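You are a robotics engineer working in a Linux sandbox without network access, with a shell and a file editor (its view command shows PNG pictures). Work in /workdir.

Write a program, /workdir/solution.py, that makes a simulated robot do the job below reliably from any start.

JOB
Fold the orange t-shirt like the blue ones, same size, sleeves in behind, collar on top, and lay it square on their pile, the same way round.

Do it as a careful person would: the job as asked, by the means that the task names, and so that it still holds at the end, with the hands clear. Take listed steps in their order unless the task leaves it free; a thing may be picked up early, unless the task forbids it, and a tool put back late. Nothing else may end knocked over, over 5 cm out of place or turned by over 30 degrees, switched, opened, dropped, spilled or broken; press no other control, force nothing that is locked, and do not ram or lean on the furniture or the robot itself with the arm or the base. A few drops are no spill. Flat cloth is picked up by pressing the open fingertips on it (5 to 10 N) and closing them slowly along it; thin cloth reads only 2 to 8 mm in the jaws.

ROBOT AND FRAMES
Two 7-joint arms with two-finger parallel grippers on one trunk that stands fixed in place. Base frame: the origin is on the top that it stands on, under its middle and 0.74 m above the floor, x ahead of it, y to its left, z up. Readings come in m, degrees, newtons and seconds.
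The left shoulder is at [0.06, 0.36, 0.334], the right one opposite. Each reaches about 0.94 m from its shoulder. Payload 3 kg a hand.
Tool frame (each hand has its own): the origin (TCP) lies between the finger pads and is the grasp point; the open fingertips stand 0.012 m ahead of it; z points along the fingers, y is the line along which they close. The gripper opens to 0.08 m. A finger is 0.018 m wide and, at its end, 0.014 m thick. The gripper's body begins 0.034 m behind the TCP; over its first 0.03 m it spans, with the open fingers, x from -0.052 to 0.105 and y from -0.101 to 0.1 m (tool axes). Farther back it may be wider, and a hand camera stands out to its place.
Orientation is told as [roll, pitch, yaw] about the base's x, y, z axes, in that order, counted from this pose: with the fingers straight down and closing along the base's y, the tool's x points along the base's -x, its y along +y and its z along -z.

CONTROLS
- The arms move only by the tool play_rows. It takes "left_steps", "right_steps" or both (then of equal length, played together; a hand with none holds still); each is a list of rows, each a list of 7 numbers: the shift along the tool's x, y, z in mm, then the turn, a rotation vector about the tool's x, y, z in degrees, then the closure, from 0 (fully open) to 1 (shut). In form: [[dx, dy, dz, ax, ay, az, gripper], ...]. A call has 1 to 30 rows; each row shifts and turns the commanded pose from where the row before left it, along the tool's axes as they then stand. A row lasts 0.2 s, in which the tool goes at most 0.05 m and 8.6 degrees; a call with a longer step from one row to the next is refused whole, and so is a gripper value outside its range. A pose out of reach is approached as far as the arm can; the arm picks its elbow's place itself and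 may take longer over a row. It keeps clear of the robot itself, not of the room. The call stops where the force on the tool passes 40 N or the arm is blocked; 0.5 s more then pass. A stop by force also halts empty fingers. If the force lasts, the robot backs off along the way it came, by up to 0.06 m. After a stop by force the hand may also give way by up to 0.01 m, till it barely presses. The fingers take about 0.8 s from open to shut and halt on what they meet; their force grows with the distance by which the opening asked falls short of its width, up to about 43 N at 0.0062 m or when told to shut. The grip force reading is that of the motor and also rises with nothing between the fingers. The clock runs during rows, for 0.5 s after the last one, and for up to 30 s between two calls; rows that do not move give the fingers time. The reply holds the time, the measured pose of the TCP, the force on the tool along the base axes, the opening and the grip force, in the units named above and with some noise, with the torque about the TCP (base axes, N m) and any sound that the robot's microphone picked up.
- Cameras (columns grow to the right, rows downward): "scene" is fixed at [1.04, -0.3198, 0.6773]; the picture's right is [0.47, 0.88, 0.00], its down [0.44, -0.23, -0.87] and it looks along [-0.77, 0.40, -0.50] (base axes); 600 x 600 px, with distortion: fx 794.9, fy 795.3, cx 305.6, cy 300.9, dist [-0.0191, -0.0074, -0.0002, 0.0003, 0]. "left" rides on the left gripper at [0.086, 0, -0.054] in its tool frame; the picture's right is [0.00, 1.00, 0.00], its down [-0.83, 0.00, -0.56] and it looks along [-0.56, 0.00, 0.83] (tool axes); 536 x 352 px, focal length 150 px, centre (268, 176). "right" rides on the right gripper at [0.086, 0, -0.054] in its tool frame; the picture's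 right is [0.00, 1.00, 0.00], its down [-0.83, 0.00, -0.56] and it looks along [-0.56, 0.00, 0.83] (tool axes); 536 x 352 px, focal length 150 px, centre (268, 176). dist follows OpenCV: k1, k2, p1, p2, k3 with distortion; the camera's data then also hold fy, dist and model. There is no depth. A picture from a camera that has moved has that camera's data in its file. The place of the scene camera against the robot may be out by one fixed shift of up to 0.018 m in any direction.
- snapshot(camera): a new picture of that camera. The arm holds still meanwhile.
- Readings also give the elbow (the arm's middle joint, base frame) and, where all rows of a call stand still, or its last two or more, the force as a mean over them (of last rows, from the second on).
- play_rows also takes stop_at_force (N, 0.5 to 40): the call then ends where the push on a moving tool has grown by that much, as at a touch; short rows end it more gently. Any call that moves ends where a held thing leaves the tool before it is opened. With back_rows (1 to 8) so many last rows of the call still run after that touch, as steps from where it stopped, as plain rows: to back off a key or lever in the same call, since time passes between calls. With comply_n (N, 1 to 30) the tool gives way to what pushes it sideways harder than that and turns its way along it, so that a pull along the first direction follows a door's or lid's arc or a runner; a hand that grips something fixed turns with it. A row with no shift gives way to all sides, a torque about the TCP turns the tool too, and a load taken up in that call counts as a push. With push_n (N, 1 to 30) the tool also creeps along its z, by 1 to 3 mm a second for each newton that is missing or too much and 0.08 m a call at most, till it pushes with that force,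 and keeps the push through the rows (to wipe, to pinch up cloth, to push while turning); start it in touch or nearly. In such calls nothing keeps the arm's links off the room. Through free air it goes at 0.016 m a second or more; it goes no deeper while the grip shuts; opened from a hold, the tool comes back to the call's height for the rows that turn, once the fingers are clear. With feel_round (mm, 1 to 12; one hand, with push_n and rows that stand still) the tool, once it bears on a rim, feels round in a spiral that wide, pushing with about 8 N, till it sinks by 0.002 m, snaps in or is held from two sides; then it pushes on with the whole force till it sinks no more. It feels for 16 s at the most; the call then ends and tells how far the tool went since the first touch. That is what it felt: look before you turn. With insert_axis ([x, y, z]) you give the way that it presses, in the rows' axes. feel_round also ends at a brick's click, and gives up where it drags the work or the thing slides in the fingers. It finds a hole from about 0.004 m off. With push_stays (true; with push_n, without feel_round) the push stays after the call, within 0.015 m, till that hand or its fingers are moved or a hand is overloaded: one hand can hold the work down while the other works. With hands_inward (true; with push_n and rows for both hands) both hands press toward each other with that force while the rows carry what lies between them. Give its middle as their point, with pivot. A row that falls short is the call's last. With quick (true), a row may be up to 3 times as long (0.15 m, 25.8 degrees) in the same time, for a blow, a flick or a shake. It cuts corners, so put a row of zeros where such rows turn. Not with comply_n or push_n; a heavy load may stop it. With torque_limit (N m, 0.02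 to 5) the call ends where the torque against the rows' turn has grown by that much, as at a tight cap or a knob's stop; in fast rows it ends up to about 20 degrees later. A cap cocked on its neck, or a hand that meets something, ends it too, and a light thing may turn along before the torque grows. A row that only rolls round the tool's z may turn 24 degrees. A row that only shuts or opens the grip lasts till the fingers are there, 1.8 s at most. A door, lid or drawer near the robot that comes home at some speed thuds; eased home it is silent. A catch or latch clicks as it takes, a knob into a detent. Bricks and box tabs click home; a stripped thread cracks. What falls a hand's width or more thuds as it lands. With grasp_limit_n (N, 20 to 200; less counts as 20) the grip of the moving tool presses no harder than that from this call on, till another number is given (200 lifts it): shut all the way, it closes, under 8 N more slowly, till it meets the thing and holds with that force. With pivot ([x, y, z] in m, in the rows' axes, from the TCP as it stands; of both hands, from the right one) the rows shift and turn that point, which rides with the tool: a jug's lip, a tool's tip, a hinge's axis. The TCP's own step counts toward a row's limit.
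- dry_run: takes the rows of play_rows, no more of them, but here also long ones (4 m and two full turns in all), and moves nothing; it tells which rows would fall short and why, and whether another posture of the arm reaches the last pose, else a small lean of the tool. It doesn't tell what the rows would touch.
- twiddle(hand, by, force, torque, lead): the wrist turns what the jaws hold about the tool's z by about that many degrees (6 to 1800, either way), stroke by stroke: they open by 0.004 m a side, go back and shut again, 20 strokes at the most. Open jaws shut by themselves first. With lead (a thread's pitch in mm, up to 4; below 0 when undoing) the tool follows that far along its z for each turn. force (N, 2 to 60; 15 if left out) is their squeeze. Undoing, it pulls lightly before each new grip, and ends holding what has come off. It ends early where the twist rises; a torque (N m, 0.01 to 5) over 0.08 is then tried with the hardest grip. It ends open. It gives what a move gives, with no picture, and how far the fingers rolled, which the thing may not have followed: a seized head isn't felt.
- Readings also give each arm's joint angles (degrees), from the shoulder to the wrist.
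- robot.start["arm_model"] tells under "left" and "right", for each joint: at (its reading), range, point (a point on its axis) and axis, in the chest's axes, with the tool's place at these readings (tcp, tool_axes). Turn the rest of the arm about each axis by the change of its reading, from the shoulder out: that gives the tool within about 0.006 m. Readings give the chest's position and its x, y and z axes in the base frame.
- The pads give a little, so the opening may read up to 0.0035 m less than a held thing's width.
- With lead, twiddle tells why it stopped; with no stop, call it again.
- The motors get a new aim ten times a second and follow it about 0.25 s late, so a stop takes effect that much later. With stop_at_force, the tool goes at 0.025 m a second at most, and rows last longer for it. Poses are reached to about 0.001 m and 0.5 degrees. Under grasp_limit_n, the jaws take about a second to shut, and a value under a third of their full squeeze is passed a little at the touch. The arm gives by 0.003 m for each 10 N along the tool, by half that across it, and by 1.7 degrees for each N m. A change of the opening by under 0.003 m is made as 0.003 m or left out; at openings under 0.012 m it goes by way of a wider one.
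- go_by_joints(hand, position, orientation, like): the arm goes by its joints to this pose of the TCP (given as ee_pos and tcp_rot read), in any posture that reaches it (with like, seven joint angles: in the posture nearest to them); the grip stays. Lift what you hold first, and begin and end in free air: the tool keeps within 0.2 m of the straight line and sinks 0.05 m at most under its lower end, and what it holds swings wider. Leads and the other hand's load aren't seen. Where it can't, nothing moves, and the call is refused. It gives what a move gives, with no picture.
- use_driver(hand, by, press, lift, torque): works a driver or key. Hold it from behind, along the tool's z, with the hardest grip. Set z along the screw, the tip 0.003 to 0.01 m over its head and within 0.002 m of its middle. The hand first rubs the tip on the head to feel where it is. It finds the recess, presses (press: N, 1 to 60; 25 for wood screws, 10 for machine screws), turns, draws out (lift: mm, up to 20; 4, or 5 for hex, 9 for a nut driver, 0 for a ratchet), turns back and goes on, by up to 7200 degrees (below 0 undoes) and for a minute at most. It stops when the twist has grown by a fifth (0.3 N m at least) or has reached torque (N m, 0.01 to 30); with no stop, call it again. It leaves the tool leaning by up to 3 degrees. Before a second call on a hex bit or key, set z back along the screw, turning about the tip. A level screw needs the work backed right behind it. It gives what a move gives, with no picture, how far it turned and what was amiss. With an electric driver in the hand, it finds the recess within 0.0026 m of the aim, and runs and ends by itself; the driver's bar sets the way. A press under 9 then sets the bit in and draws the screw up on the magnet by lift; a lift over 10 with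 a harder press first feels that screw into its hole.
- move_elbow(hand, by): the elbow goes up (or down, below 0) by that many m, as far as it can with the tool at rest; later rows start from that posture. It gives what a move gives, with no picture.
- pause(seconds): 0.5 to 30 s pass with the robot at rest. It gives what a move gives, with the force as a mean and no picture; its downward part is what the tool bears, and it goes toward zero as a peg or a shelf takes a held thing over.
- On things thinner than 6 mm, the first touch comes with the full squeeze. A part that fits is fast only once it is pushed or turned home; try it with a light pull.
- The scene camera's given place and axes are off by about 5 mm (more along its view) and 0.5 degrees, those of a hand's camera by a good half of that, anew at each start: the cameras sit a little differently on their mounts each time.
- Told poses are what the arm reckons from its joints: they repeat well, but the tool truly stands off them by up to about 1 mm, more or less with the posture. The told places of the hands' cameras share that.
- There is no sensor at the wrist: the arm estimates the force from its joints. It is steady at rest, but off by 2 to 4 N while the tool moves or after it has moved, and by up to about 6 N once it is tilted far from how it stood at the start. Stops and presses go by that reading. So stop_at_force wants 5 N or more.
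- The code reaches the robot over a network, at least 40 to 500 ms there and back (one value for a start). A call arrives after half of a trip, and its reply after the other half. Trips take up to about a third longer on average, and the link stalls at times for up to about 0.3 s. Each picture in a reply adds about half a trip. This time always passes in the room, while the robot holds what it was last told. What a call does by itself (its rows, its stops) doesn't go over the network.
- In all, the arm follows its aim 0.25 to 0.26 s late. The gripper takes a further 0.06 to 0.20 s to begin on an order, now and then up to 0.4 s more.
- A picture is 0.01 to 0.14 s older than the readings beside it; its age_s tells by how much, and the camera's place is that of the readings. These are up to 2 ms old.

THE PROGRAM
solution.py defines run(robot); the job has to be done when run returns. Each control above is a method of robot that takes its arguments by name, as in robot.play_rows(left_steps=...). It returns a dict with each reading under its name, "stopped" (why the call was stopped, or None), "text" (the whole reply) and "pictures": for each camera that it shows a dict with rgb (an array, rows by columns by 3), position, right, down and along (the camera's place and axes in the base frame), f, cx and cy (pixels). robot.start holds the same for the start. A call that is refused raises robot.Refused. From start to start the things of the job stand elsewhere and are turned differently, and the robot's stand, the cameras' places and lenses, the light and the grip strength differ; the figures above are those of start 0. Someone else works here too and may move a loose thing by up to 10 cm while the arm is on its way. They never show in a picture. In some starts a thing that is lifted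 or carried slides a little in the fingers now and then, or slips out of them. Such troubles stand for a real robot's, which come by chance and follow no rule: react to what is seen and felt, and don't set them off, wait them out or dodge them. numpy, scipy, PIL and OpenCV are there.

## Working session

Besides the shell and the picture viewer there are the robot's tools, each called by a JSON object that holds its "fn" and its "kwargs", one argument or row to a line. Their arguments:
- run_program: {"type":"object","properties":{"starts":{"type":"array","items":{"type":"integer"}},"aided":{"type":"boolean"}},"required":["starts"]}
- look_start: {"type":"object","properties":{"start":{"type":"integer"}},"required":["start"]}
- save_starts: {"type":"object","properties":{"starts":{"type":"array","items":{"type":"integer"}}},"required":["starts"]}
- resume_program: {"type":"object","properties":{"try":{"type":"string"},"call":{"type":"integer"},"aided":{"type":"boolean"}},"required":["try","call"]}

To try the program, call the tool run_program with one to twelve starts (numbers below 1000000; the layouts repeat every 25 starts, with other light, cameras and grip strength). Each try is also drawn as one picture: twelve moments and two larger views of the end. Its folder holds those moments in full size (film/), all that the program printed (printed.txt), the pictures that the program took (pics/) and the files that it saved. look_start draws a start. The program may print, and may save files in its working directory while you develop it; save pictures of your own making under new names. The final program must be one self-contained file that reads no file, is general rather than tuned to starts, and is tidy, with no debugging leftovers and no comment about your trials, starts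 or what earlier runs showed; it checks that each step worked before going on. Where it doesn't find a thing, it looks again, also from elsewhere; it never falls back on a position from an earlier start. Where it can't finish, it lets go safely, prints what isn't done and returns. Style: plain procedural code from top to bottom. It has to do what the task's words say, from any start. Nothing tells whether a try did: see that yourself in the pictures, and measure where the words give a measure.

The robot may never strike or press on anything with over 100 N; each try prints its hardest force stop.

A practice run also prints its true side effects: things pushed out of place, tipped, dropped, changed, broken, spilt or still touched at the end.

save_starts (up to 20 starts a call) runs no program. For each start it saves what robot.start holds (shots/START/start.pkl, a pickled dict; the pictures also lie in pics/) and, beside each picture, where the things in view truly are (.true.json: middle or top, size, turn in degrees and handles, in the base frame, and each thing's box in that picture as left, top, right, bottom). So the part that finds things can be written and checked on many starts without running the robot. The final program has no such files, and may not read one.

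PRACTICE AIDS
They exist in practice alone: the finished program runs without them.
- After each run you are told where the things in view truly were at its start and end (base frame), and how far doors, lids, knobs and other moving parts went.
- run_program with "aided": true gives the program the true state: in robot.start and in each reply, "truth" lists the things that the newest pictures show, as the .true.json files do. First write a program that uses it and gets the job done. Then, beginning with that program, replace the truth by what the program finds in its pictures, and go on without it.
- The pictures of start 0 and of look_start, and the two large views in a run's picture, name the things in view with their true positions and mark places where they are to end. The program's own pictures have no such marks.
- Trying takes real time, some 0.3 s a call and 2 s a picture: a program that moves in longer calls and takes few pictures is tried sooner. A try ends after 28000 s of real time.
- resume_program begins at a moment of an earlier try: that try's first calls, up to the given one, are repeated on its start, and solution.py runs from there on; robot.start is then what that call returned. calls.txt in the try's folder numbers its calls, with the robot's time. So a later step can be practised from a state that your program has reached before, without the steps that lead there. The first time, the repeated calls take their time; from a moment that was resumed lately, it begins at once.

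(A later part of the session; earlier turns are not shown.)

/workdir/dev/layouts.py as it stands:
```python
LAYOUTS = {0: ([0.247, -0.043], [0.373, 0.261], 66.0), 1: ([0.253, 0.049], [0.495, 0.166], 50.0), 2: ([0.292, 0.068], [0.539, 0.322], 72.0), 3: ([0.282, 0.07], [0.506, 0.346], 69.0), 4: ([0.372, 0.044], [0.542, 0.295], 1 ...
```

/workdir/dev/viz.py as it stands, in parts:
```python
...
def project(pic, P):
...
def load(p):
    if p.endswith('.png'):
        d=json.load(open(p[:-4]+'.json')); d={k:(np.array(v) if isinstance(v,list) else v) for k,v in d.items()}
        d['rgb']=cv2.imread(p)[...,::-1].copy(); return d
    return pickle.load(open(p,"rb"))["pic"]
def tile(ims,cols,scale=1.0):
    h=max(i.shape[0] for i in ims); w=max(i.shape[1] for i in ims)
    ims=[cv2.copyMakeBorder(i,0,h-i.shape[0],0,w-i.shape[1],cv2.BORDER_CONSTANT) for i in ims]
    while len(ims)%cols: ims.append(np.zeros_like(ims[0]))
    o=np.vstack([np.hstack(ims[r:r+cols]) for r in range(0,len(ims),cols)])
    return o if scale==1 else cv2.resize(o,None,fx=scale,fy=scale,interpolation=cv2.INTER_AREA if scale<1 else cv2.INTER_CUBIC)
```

```bash
cd /workdir/dev; grep -hE "ELBOW|JOINTS" ../runs/014_start*/log.txt | cut -c1-300; cat > ik.py <<'EOF'
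import numpy as np, pickle
from scipy.spatial.transform import Rotation as Rot
def fk(m,q):
    R=np.eye(3); t=np.zeros(3); ax=[]; pt=[]
    for a,p,q0,qi in zip(np.array(m['axis']),np.array(m['point']),m['at'],q):
        a=a/np.linalg.norm(a)
        ax.append(R@a); pt.append(R@p+t)
        Ri=Rot.from_rotvec(a*np.radians(qi-q0)).as_matrix()
        t=R@(p-Ri@p)+t; R=R@Ri
    tcp=R@np.array(m['tcp'])+t
    T=R@np.array(m['tool_axes']).T
    J=np.array([np.r_[np.cross(a,tcp-p),a] for a,p in zip(ax,pt)]).T
    return tcp+[0,0,0.334],T,J,np.array(pt)+[0,0,0.334]
def track(m,q,p,R,n=10,w=None,null=None):
    q=np.array(q,float)
    p0,R0,_,_=fk(m,q)
    rv=Rot.from_matrix(R@R0.T).as_rotvec()
    w=np.ones(7) if w is None else w
    for i in list(range(1,n+1))+[n,n]:
        pc,Rc,J,_=fk(m,q)
        e=np.r_[p0+(p-p0)*i/n-pc,Rot.from_matrix(Rot.from_rotvec(rv*i/n).as_matrix()@R0@Rc.T).as_rotvec()]
        q+=np.degrees(w*np.linalg.lstsq(J*w,e,rcond=None)[0])
    return q
EOF
python3 - <<'EOF'
from ik import *
from lib1 import rpy
for s in (7,):
    am,rec=pickle.load(open(f'../runs/014_start{s}/rec.pkl','rb'))
    m=am['left']
    for a,b in list(zip(rec[1:],rec[2:]))[:42]:
        qa,qb=a[1]['left_joint angles'],b[1]['left_joint angles']
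        p,R,J,_=fk(m,qb)
        q=track(m,qa,p,R)
        n=np.linalg.svd(J)[2][-1]; n*=np.sign(n[2])
        print(b[0],qb,'null dev %.1f'%(n@(np.array(qb)-q)),np.round(n,1),'dt %.1f'%(b[1]['clock']-a[1]['clock']))
EOF
```

```text
ELBOW [0.2501, 0.383, 0.5982] [0.25, 0.383, 0.5989] [-5.0, 21.3, -4.4, 121.1, 2.4, 37.6, -89.4] ['left hand out of reach, approached as far as the arm can: row 1'] 1.0
ELBOW [0.083, 0.327, 0.6581] [0.0819, 0.3268, 0.658] [21.9, -8.4, 15.5, 135.5, 2.6, 52.7, -35.8] ['left hand out of reach, approached as far as the arm can: row 1'] 1.0
ELBOW [0.1449, 0.31, 0.646] [0.1449, 0.31, 0.645] [22.1, 2.9, 10.0, 128.6, -0.7, 48.4, 1.2] ['left hand out of reach, approached as far as the arm can: row 1'] 1.0
JOINTS [5.7, -16.3, -5.5, 141.2, -1.8, 55.2, -88.7] [] 2.5
ELBOW [0.0042, 0.339, 0.6551] [0.0042, 0.339, 0.6551] [4.0, -23.6, 17.5, 152.6, 9.4, 50.4, -26.0] ['left hand out of reach, approached as far as the arm can: row 1'] 1.0
ELBOW [0.0321, 0.333, 0.658] [0.0321, 0.333, 0.658] [8.6, -17.7, 22.1, 154.3, 9.5, 42.6, -109.3] ['left hand out of reach, approached as far as the arm can: row 1'] 1.0
ELBOW [0.0508, 0.3271, 0.6591] [0.0508, 0.3271, 0.6591] [-24.5, -17.8, 18.6, 143.2, 7.0, 53.9, -139.5] ['left hand out of reach, approached as far as the arm can: row 1'] 1.0
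JOINTS [5.1, -16.3, -4.9, 141.3, -1.7, 54.9, -88.9] [] 2.799999999999997
move [-2.7, -17.9, -4.0, 138.1, -1.6, 60.0, -47.2] null dev -0.4 [-0.7  0.   0.7  0.   0.2 -0.  -0.2] dt 1.7
move [2.7, -9.6, -7.4, 127.8, -1.4, 61.5, -85.9] null dev -0.2 [-0.7  0.   0.7  0.   0.1 -0.  -0.1] dt 1.8
move [5.1, -0.7, -8.4, 115.8, -0.2, 65.1, -126.1] null dev 0.1 [-0.7  0.   0.7  0.   0.  -0.  -0. ] dt 1.9
move [5.0, -1.5, -7.8, 128.3, -0.5, 53.1, -101.5] null dev 0.1 [-0.7  0.   0.7  0.   0.  -0.  -0. ] dt 1.4
move [4.9, 0.9, -7.3, 137.9, -0.1, 41.2, -77.4] null dev 0.2 [-0.7 -0.   0.7  0.  -0.  -0.   0. ] dt 1.5
move [6.0, 6.8, -7.4, 145.3, 1.3, 27.9, -53.7] null dev 0.2 [-0.7 -0.   0.7  0.  -0.2 -0.   0.1] dt 1.3
move [9.9, 7.0, -1.3, 138.7, 0.0, 34.4, -64.7] null dev 0.4 [-0.7 -0.   0.7  0.  -0.1 -0.   0.1] dt 1.3
move [13.0, 9.9, 4.2, 129.0, -0.9, 41.1, -77.3] null dev 0.4 [-0.7  0.   0.7 -0.  -0.2  0.   0.1] dt 1.4
move [15.8, 15.9, 9.2, 115.4, -3.4, 49.4, -89.8] null dev 0.4 [-0.7  0.   0.7 -0.  -0.3  0.   0.2] dt 1.3
move [16.1, 6.3, 8.9, 125.6, -1.2, 48.1, -79.7] null dev 0.3 [-0.7  0.   0.7 -0.  -0.1  0.   0.1] dt 1.2
move [16.4, -3.2, 9.0, 134.4, 0.6, 48.5, -69.5] null dev 0.0 [-0.7 -0.   0.7 -0.   0.1  0.  -0. ] dt 1.1
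move [16.3, -13.1, 9.6, 141.8, 2.6, 51.2, -59.5] null dev -0.0 [-0.7 -0.   0.7 -0.   0.2  0.  -0.2] dt 1.4
move [10.7, -4.2, 6.0, 130.3, 0.5, 54.1, -50.0] null dev -0.0 [-0.7 -0.   0.7  0.   0.1  0.  -0. ] dt 2.0
move [6.9, 6.2, 2.4, 115.7, -0.4, 58.3, -39.2] null dev 0.2 [-0.7  0.   0.7 -0.  -0.1  0.   0.1] dt 1.3
move [4.4, 18.7, -1.1, 96.5, 0.5, 65.2, -28.0] null dev 0.2 [-0.6 -0.   0.7  0.  -0.3 -0.   0.2] dt 1.3
move [7.7, 1.8, 5.7, 119.7, -0.3, 58.4, -55.4] null dev 0.1 [-0.7  0.   0.7  0.  -0.   0.   0. ] dt 2.5
move [15.5, -10.9, 11.3, 134.4, 2.6, 56.1, -81.8] null dev -0.1 [-0.7 -0.   0.7 -0.   0.2  0.  -0.1] dt 1.7
move [27.7, -18.2, 16.2, 141.3, 6.1, 56.2, -105.0] null dev -0.4 [-0.7 -0.1  0.7 -0.   0.3  0.  -0.2] dt 1.7
move [20.6, -21.4, 16.4, 146.3, 7.3, 54.4, -77.9] null dev -0.5 [-0.7 -0.1  0.6 -0.   0.3  0.  -0.2] dt 1.7
move [12.6, -23.3, 16.8, 150.2, 8.7, 52.3, -51.7] null dev -0.5 [-0.6 -0.1  0.6 -0.   0.3  0.  -0.3] dt 1.7
move [4.0, -23.6, 17.5, 152.6, 9.5, 50.4, -25.9] null dev -0.6 [-0.6 -0.1  0.6 -0.   0.3  0.  -0.3] dt 1.7
elbow [4.0, -23.6, 17.5, 152.6, 9.4, 50.4, -26.0] null dev -0.0 [-0.6 -0.1  0.6 -0.   0.3  0.  -0.3] dt 1.0
move [6.5, -13.5, 14.9, 143.3, 4.3, 49.9, -48.6] null dev -0.4 [-0.7 -0.   0.7 -0.   0.2  0.  -0.2] dt 1.7
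move [8.2, -4.4, 13.2, 133.2, 1.3, 51.3, -73.0] null dev -0.3 [-0.7 -0.   0.7 -0.   0.1  0.  -0.1] dt 1.5
move [8.5, 4.0, 13.1, 122.7, -1.1, 53.4, -98.2] null dev -0.1 [-0.7  0.   0.7 -0.  -0.1  0.   0. ] dt 1.6
move [11.1, -8.1, 15.5, 133.8, 2.6, 53.5, -97.4] null dev -0.0 [-0.7 -0.   0.7 -0.   0.1  0.  -0.1] dt 1.1
move [15.3, -19.9, 17.7, 142.0, 6.6, 57.0, -95.6] null dev -0.3 [-0.7 -0.1  0.6 -0.   0.3  0.  -0.2] dt 1.1
move [21.1, -30.8, 19.8, 147.7, 11.3, 62.2, -92.9] null dev -0.6 [-0.6 -0.1  0.6 -0.   0.4  0.1 -0.3] dt 1.1
move [22.4, -26.1, 22.8, 141.5, 10.9, 63.4, -89.5] null dev -0.6 [-0.7 -0.1  0.6 -0.   0.3  0.1 -0.3] dt 0.9
move [23.2, -21.0, 25.6, 134.9, 9.9, 64.6, -86.4] null dev -0.4 [-0.7 -0.1  0.6 -0.   0.3  0.  -0.2] dt 1.1
move [23.9, -15.2, 28.6, 127.5, 7.9, 66.3, -83.0] null dev -0.3 [-0.7 -0.1  0.6 -0.   0.2  0.  -0.2] dt 0.9
move [14.0, -24.1, 21.5, 140.8, 9.8, 62.0, -74.6] null dev 1.7 [-0.7 -0.1  0.6 -0.   0.3  0.  -0.3] dt 1.6
move [2.5, -23.0, 13.6, 145.6, 6.4, 56.9, -64.4] null dev -1.2 [-0.7 -0.1  0.6 -0.   0.3  0.  -0.2] dt 1.6
move [-9.1, -12.3, 6.6, 141.0, 1.8, 51.3, -52.2] null dev -1.0 [-0.7 -0.   0.7 -0.   0.2  0.  -0.1] dt 1.6
pause [-9.1, -12.5, 6.7, 141.0, 1.9, 51.4, -52.1] null dev 0.1 [-0.7 -0.   0.7 -0.   0.2  0.  -0.1] dt 2.6
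still [-9.1, -12.5, 6.7, 141.0, 1.9, 51.4, -52.1] null dev -0.0 [-0.7 -0.   0.7 -0.   0.2  0.  -0.1] dt 2.7
move [-6.7, -3.2, 7.9, 137.4, 0.6, 46.0, -59.7] null dev -0.4 [-0.7 -0.   0.7 -0.   0.1  0.  -0. ] dt 1.1
move [-5.2, 6.3, 9.3, 132.6, -1.6, 41.4, -67.6] null dev -0.1 [-0.7  0.   0.7 -0.  -0.1  0.   0.1] dt 1.3
move [-4.0, 16.0, 10.7, 126.2, -4.8, 38.5, -74.9] null dev -0.0 [-0.7  0.   0.7 -0.  -0.3  0.   0.2] dt 1.1
move [-6.2, 10.8, 10.1, 129.3, -2.5, 39.8, -76.9] null dev -0.0 [-0.7  0.   0.7 -0.  -0.2  0.   0.1] dt 0.9
move [-7.7, 6.5, 9.1, 130.4, -1.8, 43.2, -77.7] null dev 0.1 [-0.7  0.   0.7 -0.  -0.1  0.   0.1] dt 1.7
move [-9.3, 2.1, 7.7, 131.5, -0.5, 46.4, -79.6] null dev -0.1 [-0.7  0.   0.7  0.  -0.   0.   0. ] dt 0.9
```

```bash
cd /workdir/dev; cat >> viz.py <<'EOF'
def unit(d): return np.array([np.cos(np.radians(d)),np.sin(np.radians(d))])
def frame(pic,O,A,a0,a1,b,res=0.001,z=0.0,grid=0.05):
    aa=np.arange(a1,a0,-res); bb=np.arange(-b,b,res)
    AA,BB=np.meshgrid(aa,bb,indexing='ij')
    P=np.array(O)+AA[...,None]*unit(A)+BB[...,None]*unit(A-90)
    u,v=project(pic,np.concatenate([P,np.full_like(P[...,:1],z)],-1))
    im=cv2.remap(np.ascontiguousarray(pic["rgb"][...,::-1]),u.astype("f4"),v.astype("f4"),cv2.INTER_CUBIC)
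    if grid:
        for ga in np.arange(np.ceil(a0/grid)*grid,a1,grid):
            for gb in np.arange(np.ceil(-b/grid)*grid,b,grid):
                cv2.drawMarker(im,(int(round((gb+b)/res)),int(round((a1-ga)/res))),(255,255,255),cv2.MARKER_CROSS,5,1)
            cv2.putText(im,"%.2f"%ga,(2,int((a1-ga)/res)+4),0,0.4,(0,255,255),1)
        for gb in np.arange(np.ceil(-b/grid)*grid,b,grid):
            cv2.putText(im,"%.2f"%gb,(int((gb+b)/res)-14,12),0,0.4,(0,255,255),1)
    return im
EOF
cat > place.py <<'EOF'
import numpy as np, cv2
from layouts import LAYOUTS
from scipy import ndimage as ni
from viz import unit, tile
half=np.array([(0,0.152),(0.25,0.152),(0.245,0.182),(0.32,0.241),(0.395,0.135),(0.435,0.047),(0.418,0)])
poly=np.vstack([half,half[::-1][1:]*[1,-1]])
def dense(p,s=0.02):
    o=[]
    for a,b in zip(p,np.roll(p,-1,0)):
        n=max(1,int(np.linalg.norm(b-a)/s)); o+=[a+(b-a)*k/n for k in range(n)]
    return np.array(o)
D=dense(poly)
res=0.005
xs=np.arange(-0.3,1.0,res); ys=np.arange(-0.6,0.9,res)
X,Y=np.meshgrid(xs,ys,indexing='ij')
ims=[]
for i in (0,8,1,11,18,21,22,6,4,12,16,19):
    _,c,yaw=LAYOUTS[i]
    d=np.stack([X-c[0],Y-c[1]],-1)
    pile=(abs(d@unit(yaw))<0.10)&(abs(d@unit(yaw+90))<0.122)
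    obs=pile|(X-Y>0.53)|(np.hypot(X,Y)<0.048)|(np.hypot(X-0.06,abs(Y)-0.36)<0.075)|((X<0.06)&(abs(abs(Y)-0.36)<0.09))|(X<0)
    sd=(ni.distance_transform_edt(~obs)-ni.distance_transform_edt(obs))*res
    out=[]
    for A in range(0,360,5):
        pts=(D[:,:1]-0.22)*unit(A)+D[:,1:]*unit(A-90)
        cx,cy=np.meshgrid(np.arange(0.15,0.5,0.01),np.arange(-0.2,0.25,0.01),indexing='ij')
        P=np.stack([cx,cy],-1)[:,:,None]+pts
        m=ni.map_coordinates(sd,[(P[...,0]+0.3)/res,(P[...,1]+0.6)/res],order=1).min(-1)
        k=np.unravel_index(m.argmax(),m.shape); out.append((m.max(),A,cx[k],cy[k]))
    o=np.array(out)
    loc=[r for j,r in enumerate(out) if r[0]>=max(out[(j+k)%72][0] for k in range(-4,5))]
    loc.sort(reverse=True)
    print(i,[(round(r[0]*1000),r[1],round(r[2],2),round(r[3],2)) for r in np.array(loc[:5]).tolist()])
    im=np.where(obs[...,None],np.uint8([90,90,90]),np.uint8([200,230,200]))
    im=cv2.resize(im,None,fx=2,fy=2,interpolation=0)
    for r,col in zip(loc[:2],((0,0,255),(255,0,0))):
        P=np.array(r[2:])+(poly[:,:1]-0.22)*unit(r[1])+poly[:,1:]*unit(r[1]-90)
        cv2.polylines(im,[np.int32(np.stack([(P[:,1]+0.6)/res*2,(P[:,0]+0.3)/res*2],-1))],True,col,1)
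    im=np.ascontiguousarray(im[100:400,60:440][::-1,::-1]); cv2.putText(im,str(i),(10,30),0,1,(255,0,255),2); ims.append(im)
cv2.imwrite('../my/b.png',tile(ims,4))
EOF
python3 place.py; python3 -c "
from viz import *
cv2.imwrite('../my/a.png',frame(load('../runs/013_start7/v001_right_flat.pkl'),[0.538,0.006],133,-0.04,0.48,0.29,res=0.0006,z=0.003))"
```

```text
0 [(43, 335.0, 0.4, 0.24), (30, 65.0, 0.36, 0.23), (27, 245.0, 0.36, 0.24), (26, 160.0, 0.36, 0.24)]
8 [(42, 135.0, 0.37, 0.23), (35, 315.0, 0.39, 0.22), (29, 35.0, 0.32, 0.23), (12, 215.0, 0.37, 0.24)]
1 [(8, 285.0, 0.21, 0.02), (6, 135.0, 0.43, 0.22), (-4, 350.0, 0.44, 0.23), (-8, 70.0, 0.21, 0.0), (-18, 210.0, 0.39, 0.14)]
11 [(27, 135.0, 0.42, 0.24), (17, 315.0, 0.44, 0.24), (4, 210.0, 0.4, 0.17), (-3, 70.0, 0.22, 0.02)]
18 [(20, 135.0, 0.42, 0.23), (13, 305.0, 0.43, 0.23), (-5, 210.0, 0.38, 0.15), (-8, 70.0, 0.21, 0.0)]
21 [(31, 340.0, 0.42, 0.24), (27, 135.0, 0.42, 0.24), (14, 60.0, 0.45, 0.24), (6, 210.0, 0.43, 0.2)]
22 [(19, 350.0, 0.41, 0.22), (18, 315.0, 0.41, 0.21), (18, 135.0, 0.41, 0.22), (10, 285.0, 0.43, 0.23), (8, 65.0, 0.45, 0.24)]
6 [(29, 295.0, 0.26, 0.08), (21, 215.0, 0.42, 0.24), (13, 75.0, 0.24, 0.07), (5, 145.0, 0.28, 0.1), (-5, 15.0, 0.25, 0.09)]
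4 [(32, 290.0, 0.25, 0.07), (18, 130.0, 0.27, 0.14), (15, 200.0, 0.26, 0.08), (13, 80.0, 0.23, 0.08), (9, 15.0, 0.26, 0.11)]
12 [(32, 290.0, 0.25, 0.07), (10, 70.0, 0.24, 0.05), (5, 140.0, 0.28, 0.09), (-6, 210.0, 0.26, 0.03), (-11, 15.0, 0.25, 0.08)]
16 [(33, 300.0, 0.27, 0.1), (25, 125.0, 0.28, 0.13), (15, 80.0, 0.23, 0.08), (12, 210.0, 0.27, 0.05), (6, 10.0, 0.26, 0.1)]
19 [(32, 290.0, 0.25, 0.07), (18, 80.0, 0.24, 0.09), (15, 145.0, 0.28, 0.12), (11, 220.0, 0.26, 0.08), (6, 10.0, 0.26, 0.1)]
```

View /workdir/my/a.png

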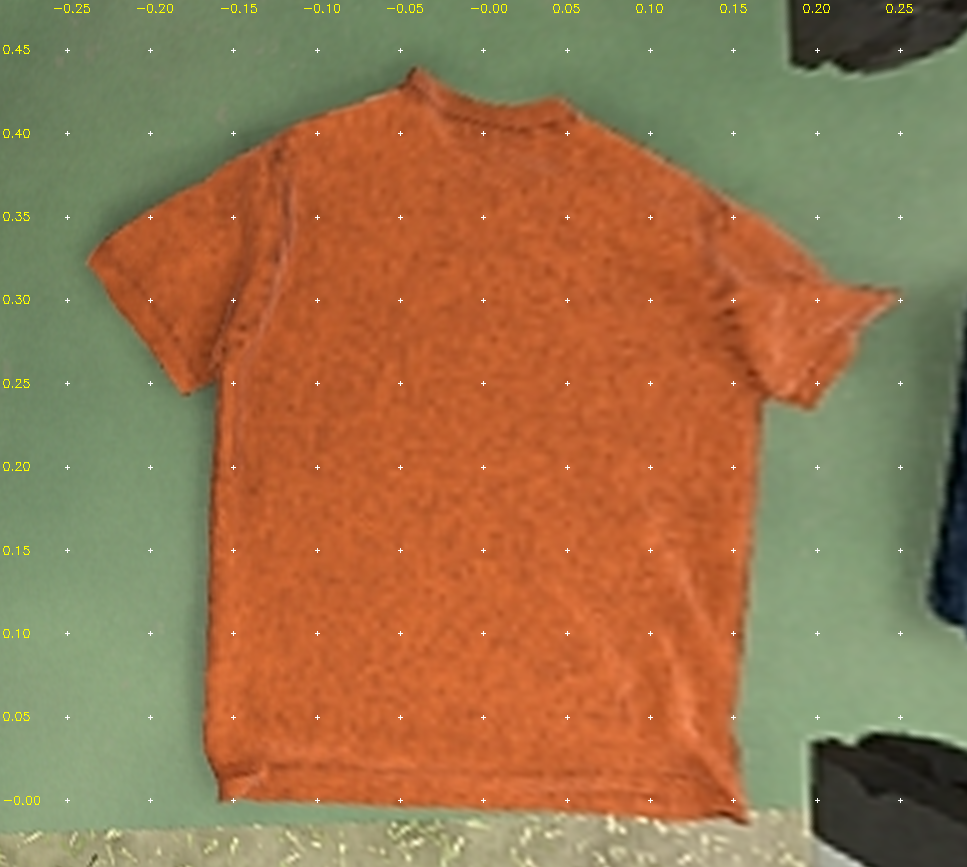

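View /workdir/my/b.png

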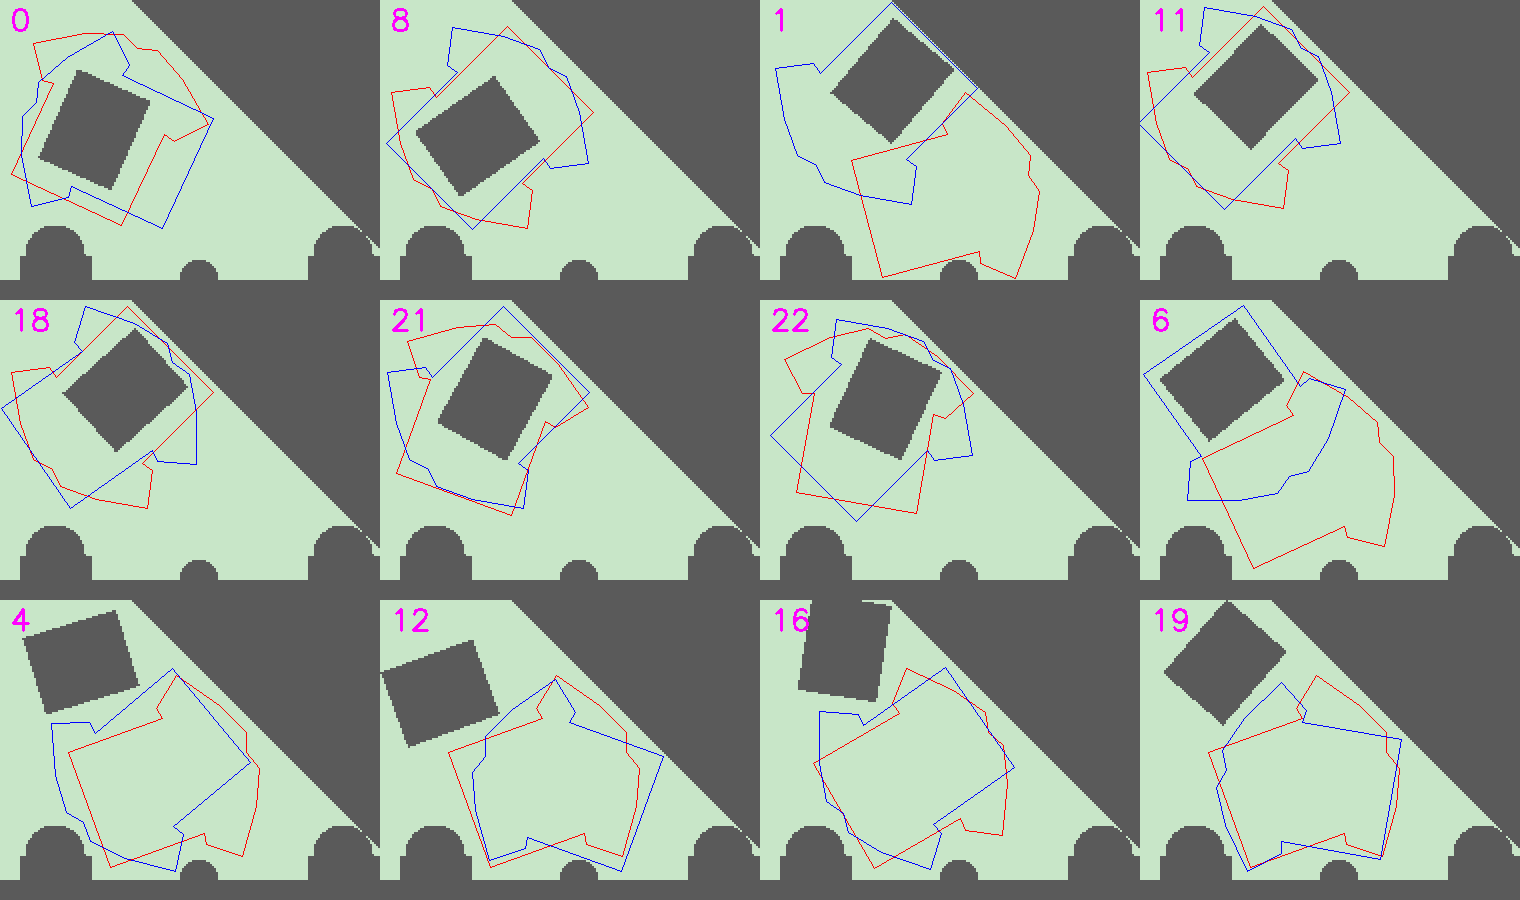

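```bash
cd /workdir; ls; ls dev runs my | head -120; cat dev/lib1.py
```

```text
dev
my
pics
runs
shots
solution.py
start0
dev:
e1.py
e10.py
e2.py
e3.py
e4.py
e5.py
e6.py
e7.py
e8.py
e9.py
ik.py
layouts.py
lib0.py
lib1.py
place.py
show.py
viz.py

my:
a.png
b.png
scenes1.png
scenes2.png

runs:
002_start1
004_start0
005_start0
006_start0
007_start1
007_start12
007_start16
007_start18
007_start2
007_start21
007_start4
007_start7
008_start10
008_start13
008_start14
008_start2
008_start4
008_start7
009_start10
009_start13
009_start15
009_start7
010_start7
011_start7
012_start7
013_start7
014_start13
014_start7
import time, pickle
import numpy as np
import cv2
from scipy.spatial.transform import Rotation as Rot

DOWN = np.diag([-1.0, 1.0, -1.0])
HANDS = ("left", "right")
S = {}

def log(*a):
    with open("log.txt", "a") as f:
        print(*a, file=f)

def rpy(roll, pitch, yaw):
    return Rot.from_euler("xyz", [roll, pitch, yaw], degrees=True).as_matrix() @ DOWN

def tool(yaw, lean=0.0, roll=0.0):
    return rpy(roll, lean, yaw)

def measured(hand):
    r = S["last"]
    return np.array(r[hand + "_ee_pos"], float), rpy(*r[hand + "_tcp_rot"])

def begin(robot):
    S["robot"] = robot
    S["n"] = 0
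    S["last"] = robot.start
    if "left_ee_pos" not in robot.start:
        S["last"] = robot.pause(seconds=0.5)
    S["grip"] = {h: (1.0 if S["last"][h + "_finger_force"] > 20 else max(0.0, 1 - S["last"][h + "_opening"] / 0.08)) for h in HANDS}
    S["cmd"] = {h: measured(h) for h in HANDS}

def rows_for(start, poses, grips):
    p, R = start
    rows = []
    for (q, Q), g in zip(poses, grips):
        d = R.T @ (q - p) * 1000
        a = np.degrees(Rot.from_matrix(R.T @ Q).as_rotvec())
        rows.append([*map(float, d), *map(float, a), float(g)])
        p, R = q, Q
    return rows

def between(a, b, t):
    w = Rot.from_matrix(a[1].T @ b[1]).as_rotvec()
    return a[0] + t * (b[0] - a[0]), a[1] @ Rot.from_rotvec(w * t).as_matrix()

def extra(r):
    return [l for l in r["text"].split("\n") if not l.startswith(("left_", "right_", "chest", "clock", "left joints", "right joints"))]

def move(ways, step=0.048, turn=8.4, hold=0, **kw):
    """ways: hand -> list of (p, R, grip[, rows]); None keeps what was."""
    seq = {h: [] for h in ways}
    prev = {h: (*S["cmd"][h], S["grip"][h]) for h in ways}
    for k in range(max(len(w) for w in ways.values())):
        tgt, n = {}, 1
        for h, w in ways.items():
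            e = list(w[min(k, len(w) - 1)]) + [None] * 3
            tgt[h] = (prev[h][0] if e[0] is None else np.array(e[0], float), prev[h][1] if e[1] is None else e[1], prev[h][2] if e[2] is None else e[2])
            n = max(n, (e[3] or 1) if k < len(w) else 1, np.linalg.norm(tgt[h][0] - prev[h][0]) / step,
                    np.degrees(Rot.from_matrix(prev[h][1].T @ tgt[h][1]).magnitude()) / turn)
        n = int(np.ceil(n - 1e-9))
        for h in ways:
            seq[h] += [(*between(prev[h], tgt[h], (i + 1) / n), prev[h][2] + (tgt[h][2] - prev[h][2]) * (i + 1) / n) for i in range(n)]
        prev = tgt
    for h in ways:
        seq[h] += [seq[h][-1]] * hold
    total = len(next(iter(seq.values())))
    ok = True
    for i in range(0, total, 30):
        part = {h: seq[h][i:i + 30] for h in ways}
        args = {h + "_steps": rows_for(S["cmd"][h], [e[:2] for e in part[h]], [min(1, max(0, e[2])) for e in part[h]]) for h in ways}
        t = time.time()
        r = S["last"] = S["robot"].play_rows(**args, **kw)
        ex = extra(r)
        for h in ways:
            S["grip"][h] = part[h][-1][2]
            S["cmd"][h] = part[h][-1][:2]
            err = np.linalg.norm(measured(h)[0] - S["cmd"][h][0])
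            if r["stopped"] or err > 0.012 or "push_n" in kw:
                S["cmd"][h] = measured(h)
                ok = False
        log("move", *[(h[0], r[h + "_ee_pos"], r[h + "_tcp_rot"], r[h + "_wrist_force"], r[h + "_opening"]) for h in ways], "elb %.2f" % (r["left_elbow"][1] - r["left_elbow"][0]), ex, "t", r["clock"], "real %.1f" % (time.time() - t))
        if not ok:
            break
    return ok

def snap(cam, tag=""):
    r = S["robot"].snapshot(camera=cam)
    pic = r["pictures"][cam]
    S["n"] += 1
    pickle.dump({"pic": pic, "truth": r.get("truth"), "last": {k: v for k, v in S["last"].items() if k != "pictures"}}, open("v%03d_%s_%s.pkl" % (S["n"], cam, tag), "wb"))
    t = orange(r)
    if t:
        S["T"] = t
        log("TRUTH", tag, {k: v for k, v in t.items() if k in ("own_corners", "neck", "top_z", "lies_open")})
    return pic

def things(r):
    t = r.get("truth") or []
    return t["things"] if isinstance(t, dict) else t

def orange(r):
    for x in things(r):
        if "orange" in x["name"]:
            return x

def layout(robot):
    c = orange(robot.start)["centre"][:2]
    return min(LAYOUTS, key=lambda i: np.hypot(*(np.array(LAYOUTS[i][0]) - c)))

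def unit(deg):
    return np.array([np.cos(np.radians(deg)), np.sin(np.radians(deg))])

def heading(v):
    return float(np.degrees(np.arctan2(v[1], v[0])))

def at(p, z):
    return np.array([p[0], p[1], z])

SHOULDER = {"left": np.array([0.06, 0.36, 0.334]), "right": np.array([0.06, -0.36, 0.334])}

def arm_margin(hand, p, R):
    """How far (m) the arm is from its limits with the tool at this pose."""
    flange = np.asarray(p) - 0.207 * R[:, 2] - SHOULDER[hand]
    out = np.array([flange[0], flange[1], 0.0]) / np.hypot(flange[0], flange[1])
    side = out - (out @ R[:, 2]) * R[:, 2]
    wrist = flange - 0.088 * side / np.linalg.norm(side)
    d = np.linalg.norm(wrist)
    bend = np.arccos(np.clip((0.3266 ** 2 + d * d - 0.3928 ** 2) / (2 * 0.3266 * d), -1, 1))
    elbow = 0.3266 * np.sin(np.arctan2(wrist @ out, wrist[2]) - bend)
    return min(d - 0.245, 0.695 - d, elbow + 0.14)

def reach(hand, p, yaw):
    """Tool axes at p with this yaw, leaning no more than the arm needs."""
    out = np.asarray(p)[:2] - SHOULDER[hand][:2]
    axis = np.array([-out[1], out[0], 0.0]) / np.linalg.norm(out)
    sign = 1 if np.linalg.norm(out) < 0.55 else -1
    for lean in range(0, 46):
        R = Rot.from_rotvec(axis * np.radians(sign * lean)).as_matrix() @ tool(yaw)
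        if arm_margin(hand, p, R) >= 0:
            break
    return R

def W(hand, p, z, yaw, grip=None, rows=None):
    return (at(p, z), reach(hand, at(p, z), yaw), grip, rows)

def uv(u, v):
    return u * unit(45) + v * unit(135)

def pinch(spots, width=0.05, z=0.0135, over=0.08):
    """spots: hand -> (xy, yaw)"""
    g = 1 - width / 0.08
    ways = {}
    for h, (p, yaw) in spots.items():
        R = reach(h, at(p, z), yaw)
        top = max(over, min(S["cmd"][h][0][2], 0.2))
        ways[h] = [(at(p, top), reach(h, at(p, top), yaw), g), (at(p, z + 0.025), R), (at(p, z), R, None, 2)]
    move(ways)
    move({h: [(None, None, 1.0)] for h in spots})
    return {h: S["last"][h + "_opening"] for h in spots}

def release(hands, width=0.05):
    move({h: [(None, None, 1 - width / 0.08)] for h in hands})

def look(c, tag, z=0.36, yaw=45):
    p = np.array(c) - 0.04 * unit(yaw)
    move({"left": [(at(S["cmd"]["left"][0], 0.12), None), W("left", [0.48, 0.48], 0.3, -90)], "right": [(at(S["cmd"]["right"][0], 0.12), None), (at(p, z), tool(yaw, 20), 0)]})
    return snap("right", tag)

def variant():
    import os
    return int(os.path.basename(os.getcwd()).split("_")[0])

def pair(mid, along, half, z, grip=None, rows=None):
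    """Both hands either side of mid; along: heading from the right hand to the left one."""
    a = unit(along) * half
    return {"left": W("left", mid + a, z, along - 180, grip, rows), "right": W("right", mid - a, z, along, grip, rows)}

def go(pairs, **kw):
    return move({h: [p[h] for p in pairs] for h in HANDS}, **kw)

def lay(end, way, along, half, length, zend=0.02):
    """End with the hands' middle at end, having moved along the heading way."""
    w = unit(way)
    s0 = end - w * (length + 0.03)
    go([pair(s0, along, half, length + 0.035)], hold=3)
    go([pair(s0 + w * 0.07, along, half, length - 0.015), pair(s0 + w * (0.07 + 0.5 * (length - 0.04)), along, half, 0.5 * length), pair(end, along, half, zend)], step=0.035)

def fold(spots, origin, across, k=0.8, zend=0.02, n=10):
    """spots: hand -> (xy, yaw); fold line through origin, across: heading of the motion."""
    w = unit(across)
    ways = {}
    for h, (p, yaw) in spots.items():
        r = (np.array(origin) - p) @ w
        ways[h] = [W(h, p + w * r * (1 - np.cos(t)), 0.0145 + (zend - 0.0145) * t / np.pi + k * r * np.sin(t), yaw) for t in np.linspace(0, np.pi, n + 1)[1:]]
    move(ways)

def peek(c, tag, z=0.36, yaw=45):
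    p = np.array(c) - 0.07 * unit(yaw)
    move({"left": [(at(S["cmd"]["left"][0], 0.10), None), W("left", [0.42, 0.50], 0.25, -100)], "right": [(at(S["cmd"]["right"][0], 0.10), None), (at(p, z), tool(yaw, 8), 0)]})
    return snap("right", tag)
```

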